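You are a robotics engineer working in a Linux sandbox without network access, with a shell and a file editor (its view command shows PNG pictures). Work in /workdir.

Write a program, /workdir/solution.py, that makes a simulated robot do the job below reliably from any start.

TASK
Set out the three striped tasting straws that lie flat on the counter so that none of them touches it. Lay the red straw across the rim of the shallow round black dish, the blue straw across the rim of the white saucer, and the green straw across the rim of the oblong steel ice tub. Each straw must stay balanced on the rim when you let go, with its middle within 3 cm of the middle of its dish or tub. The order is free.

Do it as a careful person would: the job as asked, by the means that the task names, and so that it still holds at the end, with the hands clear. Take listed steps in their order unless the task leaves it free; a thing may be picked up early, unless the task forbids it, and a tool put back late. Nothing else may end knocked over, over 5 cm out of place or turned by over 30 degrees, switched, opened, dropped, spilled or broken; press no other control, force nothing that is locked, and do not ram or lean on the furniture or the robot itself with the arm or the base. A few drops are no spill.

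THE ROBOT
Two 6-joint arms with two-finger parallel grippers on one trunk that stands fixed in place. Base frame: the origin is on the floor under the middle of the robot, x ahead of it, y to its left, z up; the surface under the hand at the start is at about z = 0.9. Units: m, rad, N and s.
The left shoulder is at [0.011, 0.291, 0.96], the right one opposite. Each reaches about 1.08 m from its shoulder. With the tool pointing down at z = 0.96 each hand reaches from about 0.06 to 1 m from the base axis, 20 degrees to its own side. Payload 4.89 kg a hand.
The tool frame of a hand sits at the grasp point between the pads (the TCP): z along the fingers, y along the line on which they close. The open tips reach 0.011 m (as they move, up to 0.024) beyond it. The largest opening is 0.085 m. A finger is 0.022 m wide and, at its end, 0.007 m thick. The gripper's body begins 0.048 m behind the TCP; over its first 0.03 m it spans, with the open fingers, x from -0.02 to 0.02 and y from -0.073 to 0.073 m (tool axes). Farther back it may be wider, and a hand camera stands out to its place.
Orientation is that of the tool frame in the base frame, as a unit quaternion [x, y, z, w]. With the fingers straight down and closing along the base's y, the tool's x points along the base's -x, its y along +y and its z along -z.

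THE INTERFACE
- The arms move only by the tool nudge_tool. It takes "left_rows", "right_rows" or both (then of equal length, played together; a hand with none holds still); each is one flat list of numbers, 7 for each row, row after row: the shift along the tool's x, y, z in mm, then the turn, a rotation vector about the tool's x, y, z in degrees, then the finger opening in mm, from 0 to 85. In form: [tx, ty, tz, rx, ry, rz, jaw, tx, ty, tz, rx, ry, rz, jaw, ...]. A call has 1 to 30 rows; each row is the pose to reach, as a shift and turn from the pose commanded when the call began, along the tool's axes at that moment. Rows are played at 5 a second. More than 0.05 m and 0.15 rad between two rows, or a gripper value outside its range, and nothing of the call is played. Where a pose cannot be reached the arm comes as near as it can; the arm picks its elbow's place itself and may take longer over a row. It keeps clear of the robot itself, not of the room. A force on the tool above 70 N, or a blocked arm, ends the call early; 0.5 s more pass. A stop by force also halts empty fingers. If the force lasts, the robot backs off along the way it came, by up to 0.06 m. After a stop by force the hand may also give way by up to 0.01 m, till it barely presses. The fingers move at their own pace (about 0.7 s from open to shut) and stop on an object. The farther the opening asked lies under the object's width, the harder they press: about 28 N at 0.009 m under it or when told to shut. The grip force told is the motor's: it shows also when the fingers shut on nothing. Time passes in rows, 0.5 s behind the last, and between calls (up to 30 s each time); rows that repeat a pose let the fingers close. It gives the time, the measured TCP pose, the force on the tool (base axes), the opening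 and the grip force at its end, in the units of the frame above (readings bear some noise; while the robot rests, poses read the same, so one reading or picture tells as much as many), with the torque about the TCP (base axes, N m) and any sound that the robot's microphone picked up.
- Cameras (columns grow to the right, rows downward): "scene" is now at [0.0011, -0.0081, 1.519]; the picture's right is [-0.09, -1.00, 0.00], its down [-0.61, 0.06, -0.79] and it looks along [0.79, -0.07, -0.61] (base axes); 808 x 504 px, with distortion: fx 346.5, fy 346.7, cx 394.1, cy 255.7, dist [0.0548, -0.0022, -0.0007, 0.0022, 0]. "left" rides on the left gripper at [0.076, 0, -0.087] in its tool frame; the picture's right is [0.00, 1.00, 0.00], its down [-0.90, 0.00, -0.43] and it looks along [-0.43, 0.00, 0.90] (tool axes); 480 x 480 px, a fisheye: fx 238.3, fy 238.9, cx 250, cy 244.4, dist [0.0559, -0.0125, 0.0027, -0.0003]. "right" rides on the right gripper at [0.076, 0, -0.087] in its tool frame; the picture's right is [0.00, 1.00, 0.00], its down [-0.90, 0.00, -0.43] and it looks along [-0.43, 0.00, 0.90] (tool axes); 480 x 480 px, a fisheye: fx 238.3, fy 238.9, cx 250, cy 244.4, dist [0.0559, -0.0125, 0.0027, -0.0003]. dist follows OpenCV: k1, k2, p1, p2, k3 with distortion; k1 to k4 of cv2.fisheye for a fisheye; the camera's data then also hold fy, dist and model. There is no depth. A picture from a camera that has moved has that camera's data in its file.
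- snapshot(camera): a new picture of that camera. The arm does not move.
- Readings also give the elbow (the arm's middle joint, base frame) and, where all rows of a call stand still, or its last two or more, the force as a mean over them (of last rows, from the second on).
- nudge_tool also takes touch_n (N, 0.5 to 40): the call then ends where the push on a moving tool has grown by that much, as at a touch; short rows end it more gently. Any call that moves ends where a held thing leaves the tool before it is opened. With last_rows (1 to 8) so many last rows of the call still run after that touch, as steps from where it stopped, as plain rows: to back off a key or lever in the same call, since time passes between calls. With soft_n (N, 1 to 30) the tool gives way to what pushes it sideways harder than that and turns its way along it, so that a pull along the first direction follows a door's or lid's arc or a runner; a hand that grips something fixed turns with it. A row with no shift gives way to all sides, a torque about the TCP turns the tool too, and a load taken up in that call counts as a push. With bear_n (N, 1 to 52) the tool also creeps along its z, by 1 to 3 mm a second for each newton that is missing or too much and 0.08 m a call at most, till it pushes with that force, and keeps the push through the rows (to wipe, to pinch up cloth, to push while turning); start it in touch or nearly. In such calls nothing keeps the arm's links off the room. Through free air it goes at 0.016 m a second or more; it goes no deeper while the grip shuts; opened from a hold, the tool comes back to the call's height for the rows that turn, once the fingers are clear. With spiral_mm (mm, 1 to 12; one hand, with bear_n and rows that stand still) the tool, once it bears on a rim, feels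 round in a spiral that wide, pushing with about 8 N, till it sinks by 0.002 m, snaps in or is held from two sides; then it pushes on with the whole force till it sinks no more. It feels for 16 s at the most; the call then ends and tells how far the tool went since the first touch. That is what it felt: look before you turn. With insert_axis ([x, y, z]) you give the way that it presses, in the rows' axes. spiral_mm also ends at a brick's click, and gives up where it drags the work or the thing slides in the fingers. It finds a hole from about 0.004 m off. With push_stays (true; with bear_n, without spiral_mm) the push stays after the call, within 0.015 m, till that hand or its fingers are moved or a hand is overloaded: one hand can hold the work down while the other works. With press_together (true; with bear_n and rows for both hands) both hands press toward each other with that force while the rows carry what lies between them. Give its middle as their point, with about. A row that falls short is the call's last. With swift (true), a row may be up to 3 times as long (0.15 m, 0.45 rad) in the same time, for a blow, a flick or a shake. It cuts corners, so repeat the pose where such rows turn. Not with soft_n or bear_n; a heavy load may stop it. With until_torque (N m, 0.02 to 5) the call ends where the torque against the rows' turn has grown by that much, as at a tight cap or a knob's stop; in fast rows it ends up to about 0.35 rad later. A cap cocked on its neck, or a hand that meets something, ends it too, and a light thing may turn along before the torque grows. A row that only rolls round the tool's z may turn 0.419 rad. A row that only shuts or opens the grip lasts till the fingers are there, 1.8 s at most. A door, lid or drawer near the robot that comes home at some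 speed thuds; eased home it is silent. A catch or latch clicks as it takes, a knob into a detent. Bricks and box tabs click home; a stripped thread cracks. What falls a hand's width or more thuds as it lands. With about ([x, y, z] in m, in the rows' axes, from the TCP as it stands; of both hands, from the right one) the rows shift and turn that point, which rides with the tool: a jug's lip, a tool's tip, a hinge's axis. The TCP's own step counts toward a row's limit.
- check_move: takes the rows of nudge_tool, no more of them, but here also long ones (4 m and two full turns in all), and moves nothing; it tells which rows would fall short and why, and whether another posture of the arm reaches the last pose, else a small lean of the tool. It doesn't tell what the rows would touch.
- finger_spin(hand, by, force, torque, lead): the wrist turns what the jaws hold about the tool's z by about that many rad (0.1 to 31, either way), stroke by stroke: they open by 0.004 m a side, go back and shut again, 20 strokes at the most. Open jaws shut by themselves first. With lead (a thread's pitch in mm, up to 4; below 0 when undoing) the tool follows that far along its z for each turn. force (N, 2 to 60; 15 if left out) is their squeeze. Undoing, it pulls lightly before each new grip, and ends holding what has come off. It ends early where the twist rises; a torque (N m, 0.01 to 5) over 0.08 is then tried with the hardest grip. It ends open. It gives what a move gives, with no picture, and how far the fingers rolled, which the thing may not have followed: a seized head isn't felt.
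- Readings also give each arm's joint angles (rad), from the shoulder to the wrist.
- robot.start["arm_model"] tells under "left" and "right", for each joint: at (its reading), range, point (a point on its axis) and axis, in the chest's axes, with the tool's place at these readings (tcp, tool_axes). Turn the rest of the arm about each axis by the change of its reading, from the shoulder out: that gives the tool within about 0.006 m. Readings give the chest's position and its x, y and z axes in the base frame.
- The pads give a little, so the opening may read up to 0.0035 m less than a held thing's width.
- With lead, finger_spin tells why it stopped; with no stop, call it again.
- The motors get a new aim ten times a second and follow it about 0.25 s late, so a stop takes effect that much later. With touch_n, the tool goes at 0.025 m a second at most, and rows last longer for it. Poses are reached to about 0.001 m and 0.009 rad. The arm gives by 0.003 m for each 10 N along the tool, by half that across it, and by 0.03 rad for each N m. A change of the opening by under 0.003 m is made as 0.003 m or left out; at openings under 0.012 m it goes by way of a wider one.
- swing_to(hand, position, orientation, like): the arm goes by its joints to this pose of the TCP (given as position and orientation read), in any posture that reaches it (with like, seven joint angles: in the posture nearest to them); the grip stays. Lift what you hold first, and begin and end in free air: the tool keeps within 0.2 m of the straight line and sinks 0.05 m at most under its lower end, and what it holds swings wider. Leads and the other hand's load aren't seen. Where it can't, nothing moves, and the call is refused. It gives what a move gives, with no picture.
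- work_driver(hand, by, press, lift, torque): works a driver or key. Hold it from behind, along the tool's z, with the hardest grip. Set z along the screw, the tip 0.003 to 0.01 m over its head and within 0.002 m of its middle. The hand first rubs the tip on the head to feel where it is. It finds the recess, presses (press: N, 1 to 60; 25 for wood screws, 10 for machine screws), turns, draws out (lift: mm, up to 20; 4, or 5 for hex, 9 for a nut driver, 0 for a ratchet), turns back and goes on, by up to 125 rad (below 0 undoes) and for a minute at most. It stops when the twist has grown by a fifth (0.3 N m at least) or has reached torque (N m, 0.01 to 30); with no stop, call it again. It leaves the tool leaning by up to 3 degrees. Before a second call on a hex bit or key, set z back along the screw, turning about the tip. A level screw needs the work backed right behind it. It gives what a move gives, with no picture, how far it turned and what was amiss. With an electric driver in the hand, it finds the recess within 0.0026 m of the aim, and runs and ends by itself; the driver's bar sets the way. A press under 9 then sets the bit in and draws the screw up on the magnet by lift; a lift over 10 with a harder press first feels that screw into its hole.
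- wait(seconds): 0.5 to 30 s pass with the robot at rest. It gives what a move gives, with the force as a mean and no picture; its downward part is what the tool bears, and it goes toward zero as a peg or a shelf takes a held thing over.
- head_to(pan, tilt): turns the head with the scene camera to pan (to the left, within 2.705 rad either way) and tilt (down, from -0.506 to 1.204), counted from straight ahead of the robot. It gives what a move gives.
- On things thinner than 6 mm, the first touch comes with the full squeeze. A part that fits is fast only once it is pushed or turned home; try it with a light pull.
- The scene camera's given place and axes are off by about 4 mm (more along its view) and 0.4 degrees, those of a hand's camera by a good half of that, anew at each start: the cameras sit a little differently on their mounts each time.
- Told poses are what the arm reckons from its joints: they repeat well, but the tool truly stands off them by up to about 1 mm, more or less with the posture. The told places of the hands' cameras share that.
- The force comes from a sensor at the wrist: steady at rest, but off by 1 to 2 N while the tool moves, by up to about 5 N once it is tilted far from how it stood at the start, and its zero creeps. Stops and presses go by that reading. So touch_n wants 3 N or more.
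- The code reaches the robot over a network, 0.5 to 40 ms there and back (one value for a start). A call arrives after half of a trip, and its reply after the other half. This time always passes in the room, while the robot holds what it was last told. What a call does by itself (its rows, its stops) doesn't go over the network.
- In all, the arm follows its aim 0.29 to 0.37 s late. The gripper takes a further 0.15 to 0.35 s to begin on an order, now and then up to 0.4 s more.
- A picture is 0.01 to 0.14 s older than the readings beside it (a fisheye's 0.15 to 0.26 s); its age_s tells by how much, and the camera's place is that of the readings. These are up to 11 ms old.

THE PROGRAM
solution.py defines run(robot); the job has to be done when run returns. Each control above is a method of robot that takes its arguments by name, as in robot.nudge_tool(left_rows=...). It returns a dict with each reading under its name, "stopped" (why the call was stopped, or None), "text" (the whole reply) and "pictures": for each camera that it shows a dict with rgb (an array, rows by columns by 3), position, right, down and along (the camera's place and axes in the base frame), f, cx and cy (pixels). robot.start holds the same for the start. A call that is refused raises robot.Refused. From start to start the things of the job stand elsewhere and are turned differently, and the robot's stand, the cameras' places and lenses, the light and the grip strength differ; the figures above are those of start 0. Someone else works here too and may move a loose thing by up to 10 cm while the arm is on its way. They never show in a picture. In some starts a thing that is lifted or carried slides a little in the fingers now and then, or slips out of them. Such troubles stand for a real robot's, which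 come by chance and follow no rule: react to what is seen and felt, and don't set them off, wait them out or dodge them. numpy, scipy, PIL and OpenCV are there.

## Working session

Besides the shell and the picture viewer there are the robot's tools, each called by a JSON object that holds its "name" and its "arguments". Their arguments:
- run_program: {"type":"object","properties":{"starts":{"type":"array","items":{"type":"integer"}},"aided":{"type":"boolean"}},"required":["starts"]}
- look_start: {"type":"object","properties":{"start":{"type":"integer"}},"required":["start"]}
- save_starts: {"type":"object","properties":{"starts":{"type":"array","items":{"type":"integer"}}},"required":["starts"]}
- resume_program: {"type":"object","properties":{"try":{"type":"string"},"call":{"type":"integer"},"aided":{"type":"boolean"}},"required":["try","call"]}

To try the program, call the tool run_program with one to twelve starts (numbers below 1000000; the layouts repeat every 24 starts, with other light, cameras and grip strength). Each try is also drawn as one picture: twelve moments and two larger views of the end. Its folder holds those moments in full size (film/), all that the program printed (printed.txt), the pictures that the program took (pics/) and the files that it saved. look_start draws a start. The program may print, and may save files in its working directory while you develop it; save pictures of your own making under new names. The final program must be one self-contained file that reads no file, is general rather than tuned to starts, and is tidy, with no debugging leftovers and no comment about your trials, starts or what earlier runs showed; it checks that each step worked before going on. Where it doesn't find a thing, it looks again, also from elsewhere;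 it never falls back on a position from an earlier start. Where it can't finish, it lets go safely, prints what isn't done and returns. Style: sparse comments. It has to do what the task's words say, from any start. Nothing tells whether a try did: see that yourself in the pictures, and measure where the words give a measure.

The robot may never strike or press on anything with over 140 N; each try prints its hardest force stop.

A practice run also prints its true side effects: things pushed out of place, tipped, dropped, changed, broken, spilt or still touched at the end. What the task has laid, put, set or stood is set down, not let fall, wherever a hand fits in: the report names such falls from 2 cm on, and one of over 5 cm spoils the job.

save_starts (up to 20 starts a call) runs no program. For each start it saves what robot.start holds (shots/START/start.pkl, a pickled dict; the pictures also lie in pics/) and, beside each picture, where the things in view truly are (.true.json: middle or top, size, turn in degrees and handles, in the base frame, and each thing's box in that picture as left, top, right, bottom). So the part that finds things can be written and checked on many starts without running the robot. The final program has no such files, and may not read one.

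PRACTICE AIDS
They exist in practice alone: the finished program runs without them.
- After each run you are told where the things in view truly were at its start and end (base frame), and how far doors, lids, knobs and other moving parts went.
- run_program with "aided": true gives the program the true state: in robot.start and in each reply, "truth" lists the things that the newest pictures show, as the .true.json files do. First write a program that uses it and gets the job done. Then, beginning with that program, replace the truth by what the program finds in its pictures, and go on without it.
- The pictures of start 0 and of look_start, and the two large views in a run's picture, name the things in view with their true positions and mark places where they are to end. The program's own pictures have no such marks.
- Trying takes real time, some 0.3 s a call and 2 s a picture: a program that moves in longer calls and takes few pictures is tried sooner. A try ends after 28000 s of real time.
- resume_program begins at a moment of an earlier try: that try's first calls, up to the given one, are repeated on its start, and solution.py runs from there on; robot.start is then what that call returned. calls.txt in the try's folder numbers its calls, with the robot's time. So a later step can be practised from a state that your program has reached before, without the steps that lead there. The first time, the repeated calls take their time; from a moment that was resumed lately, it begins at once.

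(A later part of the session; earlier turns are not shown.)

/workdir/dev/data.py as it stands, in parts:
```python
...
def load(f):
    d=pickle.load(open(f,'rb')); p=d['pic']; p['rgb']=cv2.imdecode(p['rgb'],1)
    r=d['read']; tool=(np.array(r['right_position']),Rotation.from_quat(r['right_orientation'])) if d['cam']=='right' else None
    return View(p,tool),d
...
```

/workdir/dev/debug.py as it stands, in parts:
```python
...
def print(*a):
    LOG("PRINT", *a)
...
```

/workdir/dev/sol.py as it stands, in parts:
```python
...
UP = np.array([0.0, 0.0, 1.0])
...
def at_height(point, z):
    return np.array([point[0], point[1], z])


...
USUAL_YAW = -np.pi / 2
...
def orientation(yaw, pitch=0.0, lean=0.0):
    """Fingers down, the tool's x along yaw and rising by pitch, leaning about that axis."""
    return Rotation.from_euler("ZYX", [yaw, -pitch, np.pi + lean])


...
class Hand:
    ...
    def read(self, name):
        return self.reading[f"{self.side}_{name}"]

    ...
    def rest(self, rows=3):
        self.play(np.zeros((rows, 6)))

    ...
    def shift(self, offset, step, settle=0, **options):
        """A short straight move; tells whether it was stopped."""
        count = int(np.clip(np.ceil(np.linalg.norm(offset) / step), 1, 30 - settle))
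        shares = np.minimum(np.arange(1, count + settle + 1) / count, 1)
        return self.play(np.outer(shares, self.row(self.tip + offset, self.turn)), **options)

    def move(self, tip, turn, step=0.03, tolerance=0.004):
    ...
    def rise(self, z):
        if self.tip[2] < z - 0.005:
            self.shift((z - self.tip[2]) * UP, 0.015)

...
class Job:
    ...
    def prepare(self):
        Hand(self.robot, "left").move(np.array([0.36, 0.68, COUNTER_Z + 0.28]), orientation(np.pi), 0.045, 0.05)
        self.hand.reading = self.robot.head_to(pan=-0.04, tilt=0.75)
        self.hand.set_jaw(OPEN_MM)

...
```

{"name": "run_program", "arguments": {"starts": [2,3,4,5,6,14], "aided": true}}

```text
start 2: the program ran to its end; ended at 140 s after 96 calls; force stops 0; side effects: none; picture: runs/005_start2/film.png
truly, at the start (base frame, m): paper straw middle [0.509, -0.184, 0.903], turned -90.0 degrees; rimming dish middle [0.66, -0.261, 0.913], turned 4.0 degrees; paper straw middle [0.55, -0.207, 0.903], turned -90.0 degrees; saucer middle [0.922, -0.299, 0.91], turned -146.0 degrees; paper straw middle [0.489, -0.32, 0.903], turned -90.0 degrees; ice tub middle [0.545, 0.231, 0.925], turned -156.0 degrees; sponge middle [0.61, -0.5, 0.916]; ice cube middle [0.513, 0.195, 0.917], turned -168.0 degrees; ice cube middle [0.553, 0.213, 0.917], turned -153.0 degrees; ice cube middle [0.497, 0.231, 0.917], turned -170.0 degrees; ice cube middle [0.537, 0.249, 0.917], turned -146.0 degrees; ice cube middle [0.593, 0.231, 0.917], turned -148.0 degrees; ice cube middle [0.577, 0.267, 0.917], turned -156.0 degrees; sugar sachet middle [0.72, 0.165, 0.939]; sweetener sachet middle [0.728, 0.165, 0.94]; kitchen scale tare button middle [0.764, -0.615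, 0.919], slid to -0.0 (shut 0.0, open 0.002)
truly, at the end (base frame, m): paper straw middle [0.661, -0.265, 0.929], turned -90.0 degrees; rimming dish middle [0.66, -0.261, 0.913], turned 4.0 degrees; paper straw middle [0.924, -0.303, 0.923], turned -90.0 degrees; saucer middle [0.922, -0.299, 0.91], turned -146.0 degrees; paper straw middle [0.547, 0.227, 0.953], turned -86.0 degrees; ice tub middle [0.545, 0.231, 0.925], turned -156.0 degrees; sponge middle [0.61, -0.5, 0.916]; stemless glass middle [0.566, 0.77, 0.959], turned -43.0 degrees; stemless glass middle [0.638, 0.687, 0.959], turned -168.0 degrees; coaster middle [0.6, -0.68, 0.909], turned -70.0 degrees; coaster middle [0.6, -0.68, 0.903], turned -90.0 degrees; stemless glass middle [0.642, 0.602, 0.959], turned 67.0 degrees; stemless glass middle [0.65, 0.782, 0.959], turned 4.0 degrees; stemless glass middle [0.64, 0.51, 0.959], turned -58.0 degrees; stemless glass middle [0.722, 0.693, 0.959], turned -121.0 degrees; kitchen scale tare button middle [0.764, -0.615, 0.919], slid to -0.0 (shut 0.0, open 0.002)
truly, parts that move: kitchen scale tare button slides from 0 (shut) to 2 (open) mm: -0 at the start, -0 to -0 on the way, -0 at the end; top counter drawer slides from 0 (shut) to 400 (open) mm: 0 at the start, 0 to 0 on the way, 0 at the end

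start 3: the program ran to its end; ended at 148 s after 99 calls; force stops 0; side effects: none; picture: runs/005_start3/film.png
truly, at the start (base frame, m): paper straw middle [0.447, -0.074, 0.903], turned -90.0 degrees; rimming dish middle [0.707, 0.056, 0.913], turned -3.0 degrees; paper straw middle [0.581, -0.089, 0.903], turned -90.0 degrees; saucer middle [0.816, -0.155, 0.91], turned 116.0 degrees; paper straw middle [0.539, -0.115, 0.903], turned -90.0 degrees; ice tub middle [0.476, 0.265, 0.925], turned 112.0 degrees; sugar sachet middle [0.67, 0.265, 0.939]; sweetener sachet middle [0.678, 0.265, 0.94]; sugar sachet middle [0.669, 0.312, 0.936]; sugar sachet middle [0.678, 0.312, 0.936]; sweetener sachet middle [0.743, 0.265, 0.949]; sugar sachet middle [0.67, 0.359, 0.939]; sugar sachet middle [0.752, 0.265, 0.951]; sweetener sachet middle [0.678, 0.359, 0.94]; sugar sachet middle [0.746, 0.312, 0.953]; sugar sachet middle [0.753, 0.312, 0.953]
truly, at the end (base frame, m): paper straw middle [0.709, 0.053, 0.929], turned -91.0 degrees; rimming dish middle [0.707, 0.056, 0.913], turned -3.0 degrees; paper straw middle [0.817, -0.159, 0.923], turned -90.0 degrees; saucer middle [0.816, -0.155, 0.91], turned 116.0 degrees; paper straw middle [0.469, 0.262, 0.953], turned -132.0 degrees; ice tub middle [0.476, 0.265, 0.925], turned 112.0 degrees; sponge middle [0.56, -0.4, 0.916]; coaster middle [0.55, -0.58, 0.909], turned -70.0 degrees; coaster middle [0.55, -0.58, 0.903], turned -90.0 degrees; stemless glass middle [0.593, 0.701, 0.959], turned 67.0 degrees; stemless glass middle [0.59, 0.61, 0.959], turned -58.0 degrees; stemless glass middle [0.588, 0.787, 0.959], turned -168.0 degrees; highball glass middle [0.56, -0.72, 0.983], turned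 161.0 degrees; stemless glass middle [0.595, 0.523, 0.959], turned 177.0 degrees; kitchen scale tare button middle [0.714, -0.515, 0.919], slid to -0.0 (shut 0.0, open 0.002); stemless glass middle [0.676, 0.704, 0.959], turned 114.0 degrees
truly, parts that move: kitchen scale tare button slides from 0 (shut) to 2 (open) mm: -0 at the start, -0 to -0 on the way, -0 at the end; top counter drawer slides from 0 (shut) to 400 (open) mm: 0 at the start, 0 to 0 on the way, 0 at the end

start 4: the program ran to its end; ended at 135 s after 101 calls; force stops 0; side effects: none; picture: runs/005_start4/film.png
truly, at the start (base frame, m): paper straw middle [0.548, -0.149, 0.903], turned -90.0 degrees; rimming dish middle [0.798, 0.077, 0.913], turned -66.0 degrees; paper straw middle [0.608, -0.09, 0.903], turned -90.0 degrees; saucer middle [0.75, -0.128, 0.91], turned 107.0 degrees; paper straw middle [0.492, 0.104, 0.903], turned -90.0 degrees; ice tub middle [0.591, 0.223, 0.925], turned -60.0 degrees; ice cube middle [0.552, 0.251, 0.917], turned -61.0 degrees; ice cube middle [0.574, 0.213, 0.917], turned -50.0 degrees; ice cube middle [0.587, 0.271, 0.917], turned -52.0 degrees; ice cube middle [0.608, 0.233, 0.917], turned -57.0 degrees; ice cube middle [0.595, 0.175, 0.917], turned -74.0 degrees; ice cube middle [0.63, 0.195, 0.917], turned -73.0 degrees; sugar sachet middle [0.72, 0.265, 0.939]; sweetener sachet middle [0.728, 0.265, 0.94]; sugar sachet middle [0.719, 0.312, 0.936]; sugar sachet middle [0.727, 0.312, 0.936]
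truly, at the end (base frame, m): paper straw middle [0.8, 0.076, 0.929], turned -90.0 degrees; rimming dish middle [0.798, 0.077, 0.913], turned -66.0 degrees; paper straw middle [0.751, -0.13, 0.923], turned -90.0 degrees; saucer middle [0.75, -0.128, 0.91], turned 107.0 degrees; paper straw middle [0.591, 0.223, 0.953], turned -120.0 degrees; ice tub middle [0.591, 0.223, 0.925], turned -60.0 degrees; sponge middle [0.61, -0.4, 0.916]; coaster middle [0.6, -0.58, 0.909], turned -70.0 degrees; coaster middle [0.6, -0.58, 0.903], turned -90.0 degrees; stemless glass middle [0.566, 0.87, 0.959], turned -43.0 degrees; stemless glass middle [0.642, 0.702, 0.959], turned 67.0 degrees; stemless glass middle [0.64, 0.61, 0.959], turned -58.0 degrees; highball glass middle [0.61, -0.72, 0.983], turned 161.0 degrees; stemless glass middle [0.638, 0.787, 0.959], turned -168.0 degrees; stemless glass middle [0.645, 0.524, 0.959], turned 177.0 degrees; kitchen scale tare button middle [0.764, -0.515, 0.919], slid to -0.0 (shut 0.0, open 0.002)
truly, parts that move: kitchen scale tare button slides from 0 (shut) to 2 (open) mm: -0 at the start, -0 to -0 on the way, -0 at the end; top counter drawer slides from 0 (shut) to 400 (open) mm: 0 at the start, 0 to 0 on the way, 0 at the end

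start 5: the program ran to its end; ended at 147 s after 97 calls; force stops 0; side effects: none; picture: runs/005_start5/film.png
truly, at the start (base frame, m): paper straw middle [0.62, -0.066, 0.903], turned -90.0 degrees; rimming dish middle [0.868, -0.062, 0.913], turned -79.0 degrees; paper straw middle [0.498, -0.121, 0.903], turned -90.0 degrees; saucer middle [0.866, -0.266, 0.91], turned -149.0 degrees; paper straw middle [0.648, -0.302, 0.903], turned -90.0 degrees; ice tub middle [0.515, 0.163, 0.925], turned 101.0 degrees; ice cube middle [0.535, 0.167, 0.917], turned 112.0 degrees; ice cube middle [0.543, 0.124, 0.917], turned 101.0 degrees; ice cube middle [0.495, 0.159, 0.917], turned 105.0 degrees; ice cube middle [0.504, 0.116, 0.917], turned 109.0 degrees; ice cube middle [0.526, 0.21, 0.917], turned 87.0 degrees; ice cube middle [0.487, 0.202, 0.917], turned 89.0 degrees; sugar sachet middle [0.72, 0.165, 0.939]; sweetener sachet middle [0.728, 0.165, 0.94]; sugar sachet middle [0.719, 0.212, 0.936]; sugar sachet middle [0.728, 0.212, 0.936]
truly, at the end (base frame, m): paper straw middle [0.869, -0.066, 0.929], turned -90.0 degrees; rimming dish middle [0.868, -0.062, 0.913], turned -79.0 degrees; paper straw middle [0.865, -0.268, 0.923], turned -90.0 degrees; saucer middle [0.866, -0.266, 0.91], turned -149.0 degrees; paper straw middle [0.514, 0.163, 0.953], turned -138.0 degrees; ice tub middle [0.515, 0.163, 0.925], turned 101.0 degrees; sponge middle [0.61, -0.5, 0.916]; stemless glass middle [0.566, 0.77, 0.959], turned -43.0 degrees; stemless glass middle [0.638, 0.687, 0.959], turned -168.0 degrees; coaster middle [0.6, -0.68, 0.909], turned -70.0 degrees; coaster middle [0.6, -0.68, 0.903], turned -90.0 degrees; stemless glass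 middle [0.643, 0.601, 0.959], turned 67.0 degrees; stemless glass middle [0.65, 0.782, 0.959], turned 4.0 degrees; stemless glass middle [0.64, 0.51, 0.959], turned -58.0 degrees; stemless glass middle [0.722, 0.693, 0.959], turned -121.0 degrees; kitchen scale tare button middle [0.764, -0.615, 0.919], slid to -0.0 (shut 0.0, open 0.002)
truly, parts that move: kitchen scale tare button slides from 0 (shut) to 2 (open) mm: -0 at the start, -0 to -0 on the way, -0 at the end; top counter drawer slides from 0 (shut) to 400 (open) mm: 0 at the start, 0 to 0 on the way, 0 at the end

start 6: the program ran to its end; ended at 266 s after 385 calls; force stops 0; side effects: sachet caddy was pushed out of place; receipt was pushed out of place; picture: runs/005_start6/film.png
truly, at the start (base frame, m): paper straw middle [0.498, -0.128, 0.903], turned -90.0 degrees; rimming dish middle [0.851, -0.009, 0.913], turned -88.0 degrees; paper straw middle [0.577, -0.131, 0.903], turned -90.0 degrees; saucer middle [0.808, -0.319, 0.91], turned -69.0 degrees; paper straw middle [0.631, -0.118, 0.903], turned -90.0 degrees; ice tub middle [0.58, 0.108, 0.925], turned 71.0 degrees; sponge middle [0.61, -0.5, 0.916]; ice cube middle [0.561, 0.114, 0.917], turned 75.0 degrees; ice cube middle [0.547, 0.073, 0.917], turned 80.0 degrees; ice cube middle [0.575, 0.156, 0.917], turned 59.0 degrees; ice cube middle [0.599, 0.102, 0.917], turned 82.0 degrees; ice cube middle [0.585, 0.06, 0.917], turned 72.0 degrees; kitchen scale tare button middle [0.764, -0.615, 0.919], slid to -0.0 (shut 0.0, open 0.002); ice cube middle [0.613, 0.143, 0.917], turned 58.0 degrees; coaster middle [0.6, -0.68, 0.909], turned -70.0 degrees; coaster middle [0.6, -0.68, 0.903], turned -90.0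 degrees
truly, at the end (base frame, m): paper straw middle [0.854, -0.011, 0.929], turned -90.0 degrees; rimming dish middle [0.851, -0.009, 0.913], turned -88.0 degrees; paper straw middle [0.809, -0.321, 0.923], turned -90.0 degrees; saucer middle [0.808, -0.319, 0.91], turned -69.0 degrees; paper straw middle [0.587, 0.107, 0.953], turned -48.0 degrees; ice tub middle [0.579, 0.108, 0.925], turned 72.0 degrees; sponge middle [0.61, -0.5, 0.916]; stemless glass middle [0.566, 0.77, 0.959], turned -43.0 degrees; stemless glass middle [0.638, 0.687, 0.959], turned -168.0 degrees; coaster middle [0.6, -0.68, 0.909], turned -70.0 degrees; coaster middle [0.6, -0.68, 0.903], turned -90.0 degrees; stemless glass middle [0.642, 0.602, 0.959], turned 67.0 degrees; stemless glass middle [0.65, 0.782, 0.959], turned 4.0 degrees; stemless glass middle [0.641, 0.511, 0.959], turned -56.0 degrees; wine glass middle [0.666, 0.866, 1.015], turned 145.0 degrees; stemless glass middle [0.722, 0.693, 0.959], turned -121.0 degrees
truly, parts that move: kitchen scale tare button slides from 0 (shut) to 2 (open) mm: -0 at the start, -0 to -0 on the way, -0 at the end; top counter drawer slides from 0 (shut) to 400 (open) mm: 0 at the start, 0 to 0 on the way, 0 at the end

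start 14: the program ran to its end; ended at 382 s after 262 calls; force stops 0; side effects: glass of straws straw3 broken; glass of straws straw8 broken; glass of straws straw9 broken; picture: runs/005_start14/film.png
truly, at the start (base frame, m): paper straw middle [0.492, 0.082, 0.903], turned -90.0 degrees; rimming dish middle [0.854, 0.116, 0.913], turned 165.0 degrees; paper straw middle [0.553, 0.031, 0.903], turned -90.0 degrees; saucer middle [0.768, -0.152, 0.91], turned -109.0 degrees; paper straw middle [0.638, -0.214, 0.903], turned -90.0 degrees; ice tub middle [0.591, 0.229, 0.925], turned -174.0 degrees; ice cube middle [0.545, 0.244, 0.917], turned 172.0 degrees; ice cube middle [0.549, 0.205, 0.917], turned 173.0 degrees; ice cube middle [0.589, 0.249, 0.917], turned -164.0 degrees; ice cube middle [0.593, 0.209, 0.917], turned -171.0 degrees; ice cube middle [0.633, 0.253, 0.917], turned -174.0 degrees; ice cube middle [0.637, 0.213, 0.917], turned -166.0 degrees; sponge middle [0.61, -0.4, 0.916]; sugar sachet middle [0.72, 0.265, 0.939]; sweetener sachet middle [0.728, 0.265, 0.94]; sugar sachet middle [0.719, 0.312, 0.936]
truly, at the end (base frame, m): paper straw middle [0.494, 0.082, 0.902], turned -90.0 degrees; rimming dish middle [0.854, 0.116, 0.913], turned 165.0 degrees; paper straw middle [0.553, 0.031, 0.902], turned -90.0 degrees; saucer middle [0.768, -0.152, 0.91], turned -109.0 degrees; paper straw middle [0.641, -0.214, 0.902], turned -89.0 degrees; ice tub middle [0.591, 0.229, 0.925], turned -174.0 degrees; sponge middle [0.61, -0.4, 0.916]; coaster middle [0.6, -0.58, 0.909], turned -70.0 degrees; coaster middle [0.6, -0.58, 0.903], turned -90.0 degrees; stemless glass middle [0.566, 0.87, 0.959], turned -43.0 degrees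; stemless glass middle [0.643, 0.701, 0.959], turned 67.0 degrees; stemless glass middle [0.64, 0.61, 0.959], turned -58.0 degrees; highball glass middle [0.61, -0.72, 0.983], turned 161.0 degrees; stemless glass middle [0.638, 0.787, 0.959], turned -168.0 degrees; stemless glass middle [0.645, 0.523, 0.959], turned 177.0 degrees; kitchen scale tare button middle [0.764, -0.515, 0.919], slid to -0.0 (shut 0.0, open 0.002)
truly, parts that move: kitchen scale tare button slides from 0 (shut) to 2 (open) mm: -0 at the start, -0 to -0 on the way, -0 at the end; top counter drawer slides from 0 (shut) to 400 (open) mm: 0 at the start, 0 to 0 on the way, 0 at the end
```

```bash
cd /workdir; head -16 runs/005_start14/log.txt | cut -c1-170; echo; grep -h gripped runs/005_start[2-6]/log.txt | awk '{print $(NF-1),$NF}' | tr '\n' ';'; echo; grep -A100 'red done' runs/005_start6/log.txt | grep -v ' down ' | cut -c1-220 | head -50; head -1 runs/005_start6/log.txt | grep -o 'tub.*'
```

```text
11 c5 p1 overview red:S[0.492 0.082 0.9030 y90.0 p0.0 s0.05 e(0 -0 0)] blue:S[0.550 0.030 0.9030 y90.0 p0.0 s0.06 e(-3 -1 0)] green:S[0.636 -0.214 0.9030 y90.0 p0.0 s0.04
21 c8 p2 locate blue S[0.553 0.031 0.9020 y90.1 p-0.2 s1.00 e(0 -0 -1)]
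25 c12 p3 hover blue S[0.553 0.032 0.9034 y89.9 p-0.1 s1.00 e(-0 1 0)] True [ 0.     -0.0014  0.    ]
25 c12 p3 grip [0. 0. 0.] (S[0.491 0.082 0.9023 y90.3 p-0.5 s1.00 e(-1 0 -1)])
30 c14 p3 touch True [0.5525 0.0315 0.8997] 0.4000 [0.5525 0.0318 0.9034]
33 c16 p3 gripped [0.5525 0.0315 0.8998] 0.1000 0.0042 25.0000
35 c17 p3 PRINT SETBACK the grip on the blue straw failed
40 c22 p4 locate blue S[0.556 0.030 0.9006 y89.8 p-0.1 s1.00 e(0 -1 -1)]
44 c26 p5 hover blue S[0.556 0.030 0.9019 y89.5 p-0.4 s1.00 e(-0 -1 -0)] True [ 0.     -0.0014  0.0007]
44 c26 p5 grip [0. 0. 0.] (S[0.491 0.082 0.9020 y90.1 p-0.3 s1.00 e(-1 0 -1)])
52 c30 p5 touch True [0.5553 0.0303 0.8998] 0.5000 [0.5556 0.0304 0.9019]
56 c32 p5 gripped [0.5553 0.0304 0.8999] -0.1000 0.0034 25.3000
58 c33 p5 PRINT SETBACK the grip on the blue straw failed
63 c38 p6 locate blue S[0.556 0.025 0.9002 y89.9 p0.2 s1.00 e(-1 -6 -2)]
67 c42 p7 hover blue S[0.556 0.027 0.9014 y89.7 p-0.2 s1.00 e(-1 -4 -1)] True [ 0.     -0.0014 -0.0003]
67 c42 p7 grip [0. 0. 0.] (S[0.491 0.082 0.9025 y90.2 p-0.3 s1.00 e(-1 0 -1)])

0.0056 7.7000;0.0056 7.4000;0.0056 7.2000;0.0057 9.9000;0.0057 7.1000;0.0057 6.1000;0.0056 5.9000;0.0056 6.3000;0.0056 7.1000;0.0056 6.6000;0.0056 6.3000;0.0056 6.3000;0.0056 11.0000;0.0056 6.9000;0.0056 7.4000;0.0052 6.8000;
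100 c67 p9 PRINT red done
102 c70 p10 locate green S[0.630 -0.120 0.9020 y89.8 p0.1 s1.00 e(-1 -2 -1)]
105 c74 p11 hover green S[0.631 -0.118 0.9030 y89.7 p-0.1 s1.00 e(0 -0 0)] True [ 0.     -0.      0.0011]
105 c74 p11 grip [0. 0. 0.] ()
115 c79 p11 touch True [ 0.6311 -0.1177  0.8998] 1.1000 [ 0.631  -0.1184  0.903 ]
118 c81 p11 gripped [ 0.6311 -0.1177  0.8998] 0.4000 0.0056 7.4000
127 c110 p12 INHAND [ 0.8  0.1 19.8] (0.9520 1.0080) -57.0000 53
127 c110 p12 held S[0.675 0.336 0.9802 y-57.1 p-14.4 s0.91 e(-0 -0 0)] [ 0.8694  0.3996 -5.0844] [0.9587 0.0048 0.2845] 0.0052 6.2000
127 c110 p12 over tub V[0.638 0.214 y93 s0.51 e(58 106)] [-65.  28.]
130 c112 p12 STOPPED stopped in row 12 (right hand): the held thing left the tool; the commanded pose is now the measured one (0.6414 0.2279 0.9980)
130 c112 p12 PRINT SETBACK the straw slipped out of the fingers
135 c121 p13 locate green None
135 c121 p13 search green [0.6428 0.2277]
140 c137 p15 locate green S[0.662 0.291 0.9507 y110.0 p-24.1 s0.91 e(3 1 -2)]
141 c146 p16 locate green S[0.662 0.291 0.9508 y110.2 p-24.3 s0.86 e(3 1 -2)]
143 c155 p17 locate green S[0.662 0.291 0.9519 y109.8 p-24.2 s0.82 e(3 1 -1)]
143 c155 p17 search green [0.56 0.22]
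147 c169 p19 locate green S[0.661 0.290 0.9527 y109.5 p-24.7 s0.91 e(2 -0 -0)]
148 c178 p20 locate green S[0.662 0.290 0.9523 y109.5 p-24.3 s0.86 e(3 0 -1)]
150 c187 p21 locate green S[0.662 0.291 0.9516 y109.9 p-24.6 s0.82 e(3 1 -1)]
150 c187 p21 search green [0.8  0.22]
152 c197 p22 search green [ 0.56 -0.03]
154 c200 p23 search green [ 0.8  -0.03]
157 c205 p24 search green [ 0.56 -0.28]
160 c208 p25 search green [ 0.8  -0.28]
162 c211 p26 PRINT SETBACK the green straw is not to be seen
164 c212 p26 search green [ 0.56 -0.28]
166 c215 p27 search green [ 0.56 -0.03]
169 c218 p28 search green [0.56 0.22]
174 c232 p30 locate green S[0.662 0.291 0.9494 y110.3 p-24.2 s0.91 e(3 1 -4)]
175 c241 p31 locate green S[0.661 0.290 0.9527 y109.5 p-24.7 s0.82 e(2 -0 -0)]
177 c250 p32 locate green S[0.662 0.291 0.9507 y109.8 p-23.9 s0.82 e(3 1 -2)]
177 c250 p32 search green [ 0.8  -0.28]
181 c253 p33 search green [ 0.8  -0.03]
183 c258 p34 search green [0.8  0.22]
186 c268 p35 PRINT SETBACK the green straw is not to be seen
188 c269 p35 search green [ 0.56 -0.28]
191 c272 p36 search green [ 0.56 -0.03]
193 c275 p37 search green [0.56 0.22]
198 c289 p39 locate green S[0.660 0.289 0.9534 y109.7 p-25.2 s0.77 e(1 -1 0)]
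199 c298 p40 locate green S[0.663 0.292 0.9486 y110.7 p-23.7 s0.73 e(4 2 -4)]
201 c307 p41 locate green S[0.662 0.290 0.9514 y109.9 p-24.5 s0.82 e(3 0 -2)]
201 c307 p41 search green [ 0.8  -0.28]
205 c310 p42 search green [ 0.8  -0.03]
208 c315 p43 search green [0.8  0.22]
210 c325 p44 PRINT SETBACK the green straw is not to be seen
212 c326 p44 search green [ 0.56 -0.28]
215 c329 p45 search green [ 0.56 -0.03]
218 c332 p46 search green [0.56 0.22]
222 c346 p48 locate green S[0.662 0.291 0.9507 y110.2 p-24.3 s1.00 e(3 1 -2)]
tub:V[0.678 0.338 y15 s0.51 e(98 230)]
```

```bash
cd /workdir; grep -h gripped runs/005_start14/log.txt | awk '{print $(NF-1),$NF}' | tr '\n' ';'; sed -n 13,18p runs/005_start14/calls.txt; sed -n 13,18p runs/005_start4/calls.txt; cat > solution.py <<'E'
def run(robot):
    def go(js,dz=0):
        r=robot.nudge_tool(right_rows=[v for j in js for v in (0,0,dz,0,0,0,j)])
        print(js,dz,r['time'],r['right_grip_width'],r['right_grasp_force'],r['right_contact_force'][2],r['stopped'])
    go([14],-20)
    for j in (4,4,14,5,5,14,6,14,3,14,2,14,9,5.5,14): go([j])
    go([14,14],19.7)
    for j in (9,6,6,14,9,5.5,5.5,14,8.5,5,5,5,14,8,4.5,4.5,4.5,14,7.5,4,4,4): go([j])
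E
```

```text
0.0042 25.0000;0.0034 25.3000;0.0034 24.3000;0.0034 24.5000;0.0034 25.0000;0.0034 24.5000;0.0042 25.1000;0.0034 24.8000;0.0030 23.9000;0.0042 0.1000;0.0042 0.1000;0.0042 0.0000;0.0034 24.6000;0.0030 24.3000;0.0034 24.1000;0.0034 24.5000;0.0034 24.0000;0.0034 24.2000;13 26.4 s nudge_tool
14 30.3 s nudge_tool
15 31.2 s nudge_tool
16 33.2 s nudge_tool
17 35.1 s nudge_tool
18 36.8 s nudge_tool
13 24.6 s nudge_tool
14 25.9 s nudge_tool
15 27.1 s nudge_tool
16 28.3 s nudge_tool
17 32.0 s nudge_tool
18 32.8 s nudge_tool
```

{"name": "resume_program", "arguments": {"try": "runs/005_start14", "call": 15}}

```text
start 14: the program ran to its end; ended at 78 s after 39 calls; force stops 0; side effects: glass of straws straw8 broken; glass of straws straw8 is still touched; picture: runs/006_start14/film.png
truly, at the start (base frame, m): paper straw middle [0.492, 0.082, 0.903], turned -90.0 degrees; rimming dish middle [0.854, 0.116, 0.913], turned 165.0 degrees; paper straw middle [0.553, 0.031, 0.903], turned -90.0 degrees; saucer middle [0.768, -0.152, 0.91], turned -109.0 degrees; paper straw middle [0.638, -0.214, 0.903], turned -90.0 degrees; ice tub middle [0.591, 0.229, 0.925], turned -174.0 degrees; ice cube middle [0.545, 0.244, 0.917], turned 172.0 degrees; ice cube middle [0.549, 0.205, 0.917], turned 173.0 degrees; ice cube middle [0.589, 0.249, 0.917], turned -164.0 degrees; ice cube middle [0.593, 0.209, 0.917], turned -171.0 degrees; ice cube middle [0.633, 0.253, 0.917], turned -174.0 degrees; ice cube middle [0.637, 0.213, 0.917], turned -166.0 degrees; sponge middle [0.61, -0.4, 0.916]; sugar sachet middle [0.72, 0.265, 0.939]; sweetener sachet middle [0.728, 0.265, 0.94]; sugar sachet middle [0.719, 0.312, 0.936]
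truly, at the end (base frame, m): paper straw middle [0.492, 0.082, 0.903], turned -90.0 degrees; rimming dish middle [0.854, 0.116, 0.913], turned 165.0 degrees; paper straw middle [0.553, 0.031, 0.903], turned -90.0 degrees; saucer middle [0.768, -0.152, 0.91], turned -109.0 degrees; paper straw middle [0.638, -0.214, 0.903], turned -90.0 degrees; ice tub middle [0.591, 0.229, 0.925], turned -174.0 degrees; ice cube middle [0.549, 0.205, 0.917], turned 173.0 degrees; ice cube middle [0.593, 0.209, 0.917], turned -171.0 degrees; top counter drawer middle [0.647, -0.031, 0.761], slid to 0.0 (shut 0.0, open 0.4); ice cube middle [0.637, 0.213, 0.917], turned -166.0 degrees; ice cube middle [0.545, 0.244, 0.917], turned 172.0 degrees; ice cube middle [0.589, 0.249, 0.917], turned -164.0 degrees; ice cube middle [0.633, 0.253, 0.917], turned -174.0 degrees; sugar sachet middle [0.72, 0.265, 0.939]; sweetener sachet middle [0.728, 0.265, 0.94]; sugar sachet middle [0.719, 0.312, 0.936]
truly, parts that move: kitchen scale tare button slides from 0 (shut) to 2 (open) mm: -0 at the start, -0 to -0 on the way, -0 at the end; top counter drawer slides from 0 (shut) to 400 (open) mm: 0 at the start, 0 to 0 on the way, 0 at the end
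[14] -20 32.0 0.0144 0.1 -0.4 None
[4] 0 33.3 0.0049 0.1 -0.6 None
[4] 0 34.2 0.0049 0.0 -0.3 None
[14] 0 35.5 0.0141 0.1 -0.4 None
[5] 0 36.6 0.0057 0.1 -0.4 None
[5] 0 37.5 0.0057 0.1 -0.4 None
[14] 0 38.8 0.0137 0.0 -0.4 None
[6] 0 40.0 0.0057 0.1 -0.4 None
[14] 0 41.3 0.0137 0.1 -0.3 None
[3] 0 42.6 0.003 0.1 -0.3 None
[14] 0 43.9 0.0141 0.0 -0.4 None
[2] 0 45.2 0.0023 0.1 -0.5 None
[14] 0 46.5 0.0144 0.1 -0.5 None
[9] 0 47.8 0.0091 0.0 -0.6 None
[5.5] 0 49.4 0.0061 0.1 -0.5 None
[14] 0 50.7 0.0141 0.0 -0.4 None
[14, 14] 19.7 51.8 0.0141 0.0 0.3 None
[9] 0 53.1 0.0084 0.1 0.4 None
[6] 0 54.7 0.0061 2.1 0.2 None
[6] 0 55.6 0.0061 1.9 0.2 None
[14] 0 56.9 0.0141 0.0 0.3 None
[9] 0 58.0 0.0099 0.1 0.2 None
[5.5] 0 59.4 0.0057 1.8 0.2 None
[5.5] 0 60.3 0.0057 1.3 0.3 None
[14] 0 61.6 0.0141 0.0 0.3 None
[8.5] 0 62.7 0.008 0.0 0.3 None
[5] 0 64.2 0.0057 0.1 0.4 None
[5] 0 65.1 0.0057 0.0 0.4 None
[5] 0 66.0 0.0057 0.0 0.3 None
[14] 0 67.3 0.0137 0.0 0.3 None
[8] 0 68.6 0.0076 0.0 0.3 None
[4.5] 0 70.2 0.0042 24.5 0.3 None
[4.5] 0 71.0 0.0034 24.5 0.4 None
[4.5] 0 71.9 0.0034 23.9 0.5 None
[14] 0 73.2 0.0141 0.1 0.4 None
[7.5] 0 74.5 0.008 0.0 0.2 None
[4] 0 76.2 0.0034 2.6 0.3 None
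[4] 0 77.1 0.0034 24.2 0.3 None
[4] 0 78.0 0.0034 24.4 0.3 None
```

```bash
cd /workdir; for r in runs/004* runs/005*; do python3 - $r <<'E'
import sys,glob,pickle,itertools
w=[pickle.load(open(f,'rb'))['read'] for f in sorted(glob.glob(sys.argv[1]+'/s*.pkl'))]
print(sys.argv[1],[k for k,_ in itertools.groupby((round(r['right_grip_width']*1000,1),round(r['right_grasp_force'])) for r in w)])
E
done; grep -h -E 'gripped|touch' runs/005_start3/log.txt runs/005_start6/log.txt | cut -c1-90; grep -h 'rim ' runs/005*/log.txt | cut -d' ' -f4- | tr '\n' ';'; grep -h -E 'MOVED|SOUND' runs/005*/log.txt | head
```

```text
runs/004_start1 [(14.3, 0), (5.7, 9), (5.7, 8), (14.0, 0), (5.7, 6), (14.0, 0), (5.7, 6), (14.0, 0)]
runs/004_start9 [(13.9, 0), (5.5, 6), (13.9, 0), (5.5, 6)]
runs/005_start14 [(14.4, 0), (14.1, 0)]
runs/005_start2 [(14.0, 0), (5.6, 8), (14.0, 0), (5.6, 8), (14.0, 0), (5.6, 8), (14.0, 0)]
runs/005_start3 [(14.3, 0), (5.7, 10), (14.0, 0), (5.7, 7), (14.0, 0), (5.7, 7), (14.0, 0)]
runs/005_start4 [(14.0, 0), (5.6, 6), (14.0, 0), (5.6, 6), (14.0, 0), (5.6, 6), (14.0, 0)]
runs/005_start5 [(14.0, 0), (5.6, 6), (14.0, 0), (5.6, 6), (14.0, 0), (5.6, 7), (14.0, 0)]
runs/005_start6 [(14.4, 0), (5.6, 11), (14.1, 0), (5.6, 7), (14.1, 0), (5.2, 6), (14.1, 0), (5.2, 6), (14.1, 0)]
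29 c14 p3 touch True [ 0.5807 -0.0938  0.8998] 1.0000 [ 0.5809 -0.0943  0.9033]
32 c16 p3 gripped [ 0.5807 -0.0938  0.8998] 0.5000 0.0057 9.9000
69 c42 p7 touch True [ 0.4473 -0.0787  0.8998] 0.8000 [ 0.4471 -0.0789  0.9028]
72 c44 p7 gripped [ 0.4473 -0.0785  0.8999] 0.4000 0.0057 7.1000
107 c70 p11 touch True [ 0.5386 -0.12    0.8997] 1.1000 [ 0.5392 -0.1202  0.9028]
110 c72 p11 gripped [ 0.5386 -0.12    0.8997] 0.7000 0.0057 6.1000
29 c14 p3 touch True [ 0.5766 -0.1309  0.8999] 1.4000 [ 0.5766 -0.1314  0.9039]
32 c16 p3 gripped [ 0.5766 -0.1309  0.8999] 0.9000 0.0056 11.0000
71 c43 p7 touch True [ 0.4979 -0.128   0.8998] 1.4000 [ 0.4979 -0.1286  0.9029]
74 c45 p7 gripped [ 0.4979 -0.128   0.8998] 0.8000 0.0056 6.9000
115 c79 p11 touch True [ 0.6311 -0.1177  0.8998] 1.1000 [ 0.631  -0.1184  0.903 ]
118 c81 p11 gripped [ 0.6311 -0.1177  0.8998] 0.4000 0.0056 7.4000
234 c357 p49 touch False [0.653  0.3176 0.935 ] 0.4000 [0.6529 0.317  0.9401]
236 c358 p49 gripped [0.6529 0.3176 0.935 ] 0.3000 0.0052 6.8000
rim -0.0001 2.4000;rim 0.0002 2.0000;rim 0.0002 2.5000;rim 0.0001 2.2000;rim 0.0004 2.5000;rim -0.0001 2.4000;rim 0.0006 2.1000;rim 0.0003 1.9000;rim 0.0004 1.4000;rim -0.0002 1.7000;rim 0.0000 2.4000;rim -0.0004 2.2000;rim 0.0003 2.5000;rim 0.0009 3.7000;rim -0.0003 1.8000;
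```

```bash
cd /workdir; cp dev/sol.py solution.py; cat >> solution.py <<'E'

def run(robot):
    job=Job(robot); job.prepare(); h=job.hand
    S=[t for t in robot.start['truth'] if 'straw' in t['name']]
    def go(j,n=1):
        h.jaw=j; h.rest(n); return h.read('grip_width')*1000,h.read('grasp_force')
    for k,t in enumerate(S):
        h.rise(.96); h.move(at_height(t['centre'],.96),orientation(USUAL_YAW)); h.move(at_height(t['centre'],.91),orientation(USUAL_YAW),.02,.001)
        h.shift(-.013*UP,.001,touch_n=3); h.shift(.0004*UP,.002)
        o=f'{k}'; stop=False
        for j in (5.5,5,4.5,4,3,2,1):
            o+=f' |{j}:'
            for _ in range(5 if j>=4 else 1):
                go(9 if k==1 else 14)
                if k==2:
                    h.reading=robot.nudge_tool(right_rows=[v for q in np.linspace(13,j,12) for v in (0,0,0,0,0,0,float(q))])
                w,f=go(j,3); o+=f' {w:.1f}/{f:.0f}'
                if f>18: stop=True;break
            if stop: break
        print(o); go(14)
    h.rise(.96)
E
```

```text
(no output)
```

{"name": "run_program", "arguments": {"starts": [14,38,6], "aided": true}}

```text
start 14: the program ran to its end; ended at 217 s after 119 calls; force stops 0; side effects: glass of straws straw3 broken; glass of straws straw8 broken; glass of straws straw9 broken; picture: runs/007_start14/film.png
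truly, at the start (base frame, m): paper straw middle [0.492, 0.082, 0.903], turned -90.0 degrees; rimming dish middle [0.854, 0.116, 0.913], turned 165.0 degrees; paper straw middle [0.553, 0.031, 0.903], turned -90.0 degrees; saucer middle [0.768, -0.152, 0.91], turned -109.0 degrees; paper straw middle [0.638, -0.214, 0.903], turned -90.0 degrees; ice tub middle [0.591, 0.229, 0.925], turned -174.0 degrees; ice cube middle [0.545, 0.244, 0.917], turned 172.0 degrees; ice cube middle [0.549, 0.205, 0.917], turned 173.0 degrees; ice cube middle [0.589, 0.249, 0.917], turned -164.0 degrees; ice cube middle [0.593, 0.209, 0.917], turned -171.0 degrees; ice cube middle [0.633, 0.253, 0.917], turned -174.0 degrees; ice cube middle [0.637, 0.213, 0.917], turned -166.0 degrees; sponge middle [0.61, -0.4, 0.916]; sugar sachet middle [0.72, 0.265, 0.939]; sweetener sachet middle [0.728, 0.265, 0.94]; sugar sachet middle [0.719, 0.312, 0.936]
truly, at the end (base frame, m): paper straw middle [0.492, 0.082, 0.903], turned -90.0 degrees; rimming dish middle [0.854, 0.116, 0.913], turned 165.0 degrees; paper straw middle [0.553, 0.031, 0.903], turned -90.0 degrees; saucer middle [0.768, -0.152, 0.91], turned -109.0 degrees; paper straw middle [0.638, -0.214, 0.903], turned -90.0 degrees; ice tub middle [0.591, 0.229, 0.925], turned -174.0 degrees; sponge middle [0.61, -0.4, 0.916]; top counter drawer middle [0.647, -0.031, 0.761], slid to 0.0 (shut 0.0, open 0.4); kitchen scale middle [0.85, -0.46, 0.909], turned -90.0 degrees; kitchen scale tare button middle [0.764, -0.515, 0.919], slid to -0.0 (shut 0.0, open 0.002); stemless glass middle [0.566, 0.87, 0.959], turned -43.0 degrees; stemless glass middle [0.643, 0.701, 0.959], turned 67.0 degrees; coaster middle [0.6, -0.58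, 0.909], turned -70.0 degrees; stemless glass middle [0.64, 0.61, 0.959], turned -58.0 degrees; coaster middle [0.6, -0.58, 0.903], turned -90.0 degrees; stemless glass middle [0.638, 0.787, 0.959], turned -168.0 degrees
truly, parts that move: top counter drawer slides from 0 (shut) to 400 (open) mm: 0 at the start, 0 to 0 on the way, 0 at the end; kitchen scale tare button slides from 0 (shut) to 2 (open) mm: -0 at the start, -0 to -0 on the way, -0 at the end
0 |5.5: 6.1/3 6.1/0 6.1/0 6.1/0 6.1/0 |5: 5.3/5 6.1/0 6.1/0 6.1/0 6.1/0 |4.5: 5.3/4 5.3/5 5.3/5 5.3/5 5.3/4 |4: 3.4/25
1 |5.5: 6.1/1 6.1/0 5.7/3 6.1/0 5.7/2 |5: 5.3/4 5.7/2 5.7/0 5.7/2 5.3/4 |4.5: 5.3/5 5.3/5 5.3/4 5.3/4 5.3/5 |4: 3.4/25
2 |5.5: 6.5/0 5.7/2 5.7/1 6.5/0 6.1/0 |5: 5.3/5 6.1/0 5.7/1 5.3/3 6.8/0 |4.5: 3.4/25

start 38: the program ran to its end; ended at 256 s after 152 calls; force stops 0; side effects: glass of straws straw3 broken; glass of straws straw8 broken; glass of straws straw9 broken; picture: runs/007_start38/film.png
truly, at the start (base frame, m): paper straw middle [0.492, 0.082, 0.903], turned -90.0 degrees; rimming dish middle [0.854, 0.116, 0.913], turned 165.0 degrees; paper straw middle [0.553, 0.031, 0.903], turned -90.0 degrees; saucer middle [0.768, -0.152, 0.91], turned -109.0 degrees; paper straw middle [0.638, -0.214, 0.903], turned -90.0 degrees; ice tub middle [0.591, 0.229, 0.925], turned -174.0 degrees; ice cube middle [0.545, 0.244, 0.917], turned 172.0 degrees; ice cube middle [0.589, 0.249, 0.917], turned -164.0 degrees; ice cube middle [0.549, 0.205, 0.917], turned 173.0 degrees; ice cube middle [0.593, 0.209, 0.917], turned -171.0 degrees; ice cube middle [0.633, 0.253, 0.917], turned -174.0 degrees; ice cube middle [0.637, 0.213, 0.917], turned -166.0 degrees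; sugar sachet middle [0.72, 0.265, 0.939]; sweetener sachet middle [0.728, 0.265, 0.94]; sugar sachet middle [0.719, 0.312, 0.936]; sugar sachet middle [0.728, 0.312, 0.936]
truly, at the end (base frame, m): paper straw middle [0.492, 0.082, 0.903], turned -90.0 degrees; rimming dish middle [0.854, 0.116, 0.913], turned 165.0 degrees; paper straw middle [0.553, 0.031, 0.903], turned -90.0 degrees; saucer middle [0.768, -0.152, 0.91], turned -109.0 degrees; paper straw middle [0.639, -0.214, 0.903], turned -90.0 degrees; ice tub middle [0.591, 0.229, 0.925], turned -174.0 degrees; sponge middle [0.61, -0.4, 0.916]; top counter drawer middle [0.647, -0.031, 0.761], slid to 0.0 (shut 0.0, open 0.4); kitchen scale tare button middle [0.764, -0.515, 0.919], slid to -0.0 (shut 0.0, open 0.002); kitchen scale middle [0.85, -0.46, 0.909], turned -90.0 degrees; stemless glass middle [0.566, 0.87, 0.959], turned -43.0 degrees; stemless glass middle [0.643, 0.701, 0.959], turned 67.0 degrees; coaster middle [0.6, -0.58, 0.909], turned -70.0 degrees; coaster middle [0.6, -0.58, 0.903], turned -90.0 degrees; stemless glass middle [0.64, 0.61, 0.959], turned -58.0 degrees; stemless glass middle [0.638, 0.787, 0.959], turned -168.0 degrees
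truly, parts that move: top counter drawer slides from 0 (shut) to 400 (open) mm: 0 at the start, 0 to 0 on the way, 0 at the end; kitchen scale tare button slides from 0 (shut) to 2 (open) mm: -0 at the start, -0 to -0 on the way, -0 at the end
0 |5.5: 6.5/0 5.1/4 6.1/0 6.1/0 6.1/0 |5: 5.1/5 6.1/0 5.1/7 6.1/0 5.1/6 |4.5: 5.1/7 5.1/6 5.1/6 5.1/7 5.1/7 |4: 5.1/6 5.1/6 5.1/6 5.1/6 5.1/6 |3: 5.1/14 |2: 5.1/14 |1: 3.1/35
1 |5.5: 6.1/0 6.1/0 5.1/4 6.1/0 5.1/4 |5: 5.1/5 5.4/1 5.1/6 5.1/6 5.4/0 |4.5: 5.1/6 5.1/7 5.1/7 5.1/7 5.1/6 |4: 5.1/7 5.1/6 5.1/7 5.1/7 5.1/6 |3: 5.1/14 |2: 5.1/14 |1: 3.1/35
2 |5.5: 6.8/0 5.1/4 5.4/0 6.1/0 6.1/0 |5: 5.1/6 5.4/1 6.5/0 5.4/2 6.1/0 |4.5: 2.7/35

start 6: the program ran to its end; ended at 258 s after 151 calls; force stops 0; side effects: glass of straws straw3 broken; glass of straws straw8 broken; glass of straws straw9 broken; picture: runs/007_start6/film.png
truly, at the start (base frame, m): paper straw middle [0.498, -0.128, 0.903], turned -90.0 degrees; rimming dish middle [0.851, -0.009, 0.913], turned -88.0 degrees; paper straw middle [0.577, -0.131, 0.903], turned -90.0 degrees; saucer middle [0.808, -0.319, 0.91], turned -69.0 degrees; paper straw middle [0.631, -0.118, 0.903], turned -90.0 degrees; ice tub middle [0.58, 0.108, 0.925], turned 71.0 degrees; sponge middle [0.61, -0.5, 0.916]; ice cube middle [0.561, 0.114, 0.917], turned 75.0 degrees; ice cube middle [0.547, 0.073, 0.917], turned 80.0 degrees; ice cube middle [0.575, 0.156, 0.917], turned 59.0 degrees; ice cube middle [0.599, 0.102, 0.917], turned 82.0 degrees; ice cube middle [0.585, 0.06, 0.917], turned 72.0 degrees; kitchen scale tare button middle [0.764, -0.615, 0.919], slid to -0.0 (shut 0.0, open 0.002); ice cube middle [0.613, 0.143, 0.917], turned 58.0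 degrees; coaster middle [0.6, -0.68, 0.909], turned -70.0 degrees; coaster middle [0.6, -0.68, 0.903], turned -90.0 degrees
truly, at the end (base frame, m): paper straw middle [0.498, -0.128, 0.903], turned -90.0 degrees; rimming dish middle [0.851, -0.009, 0.913], turned -88.0 degrees; paper straw middle [0.578, -0.131, 0.903], turned -90.0 degrees; saucer middle [0.808, -0.319, 0.91], turned -69.0 degrees; paper straw middle [0.632, -0.118, 0.903], turned -90.0 degrees; ice tub middle [0.58, 0.108, 0.925], turned 71.0 degrees; ice cube middle [0.585, 0.06, 0.917], turned 72.0 degrees; ice cube middle [0.547, 0.073, 0.917], turned 80.0 degrees; top counter drawer middle [0.647, -0.131, 0.761], slid to 0.0 (shut 0.0, open 0.4); ice cube middle [0.599, 0.102, 0.917], turned 82.0 degrees; ice cube middle [0.561, 0.114, 0.917], turned 75.0 degrees; ice cube middle [0.613, 0.143, 0.917], turned 58.0 degrees; ice cube middle [0.575, 0.156, 0.917], turned 59.0 degrees; sugar sachet middle [0.72, 0.165, 0.939]; sweetener sachet middle [0.728, 0.165, 0.94]; sweetener sachet middle [0.793, 0.165, 0.949]
truly, parts that move: kitchen scale tare button slides from 0 (shut) to 2 (open) mm: -0 at the start, -0 to -0 on the way, -0 at the end; top counter drawer slides from 0 (shut) to 400 (open) mm: 0 at the start, 0 to 0 on the way, 0 at the end
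0 |5.5: 5.9/3 5.9/0 5.9/0 5.9/0 5.9/0 |5: 5.2/5 5.9/0 5.9/0 5.9/0 5.2/6 |4.5: 5.2/6 5.2/7 5.2/6 5.2/7 5.2/6 |4: 5.2/7 5.2/7 5.2/6 5.2/7 5.2/7 |3: 4.4/13 |2: 2.2/35
1 |5.5: 6.3/0 6.3/0 5.9/0 5.6/1 5.6/1 |5: 5.2/5 5.2/3 5.6/0 5.2/4 5.2/4 |4.5: 5.2/7 5.2/6 5.2/6 5.2/6 5.2/6 |4: 5.2/6 5.2/7 5.2/7 5.2/6 5.2/7 |3: 4.8/14 |2: 2.2/36
2 |5.5: 5.9/2 5.6/2 5.9/0 6.7/0 5.9/0 |5: 5.9/0 5.6/0 5.9/0 5.2/3 6.3/0 |4.5: 5.2/6 5.2/8 2.2/35
```

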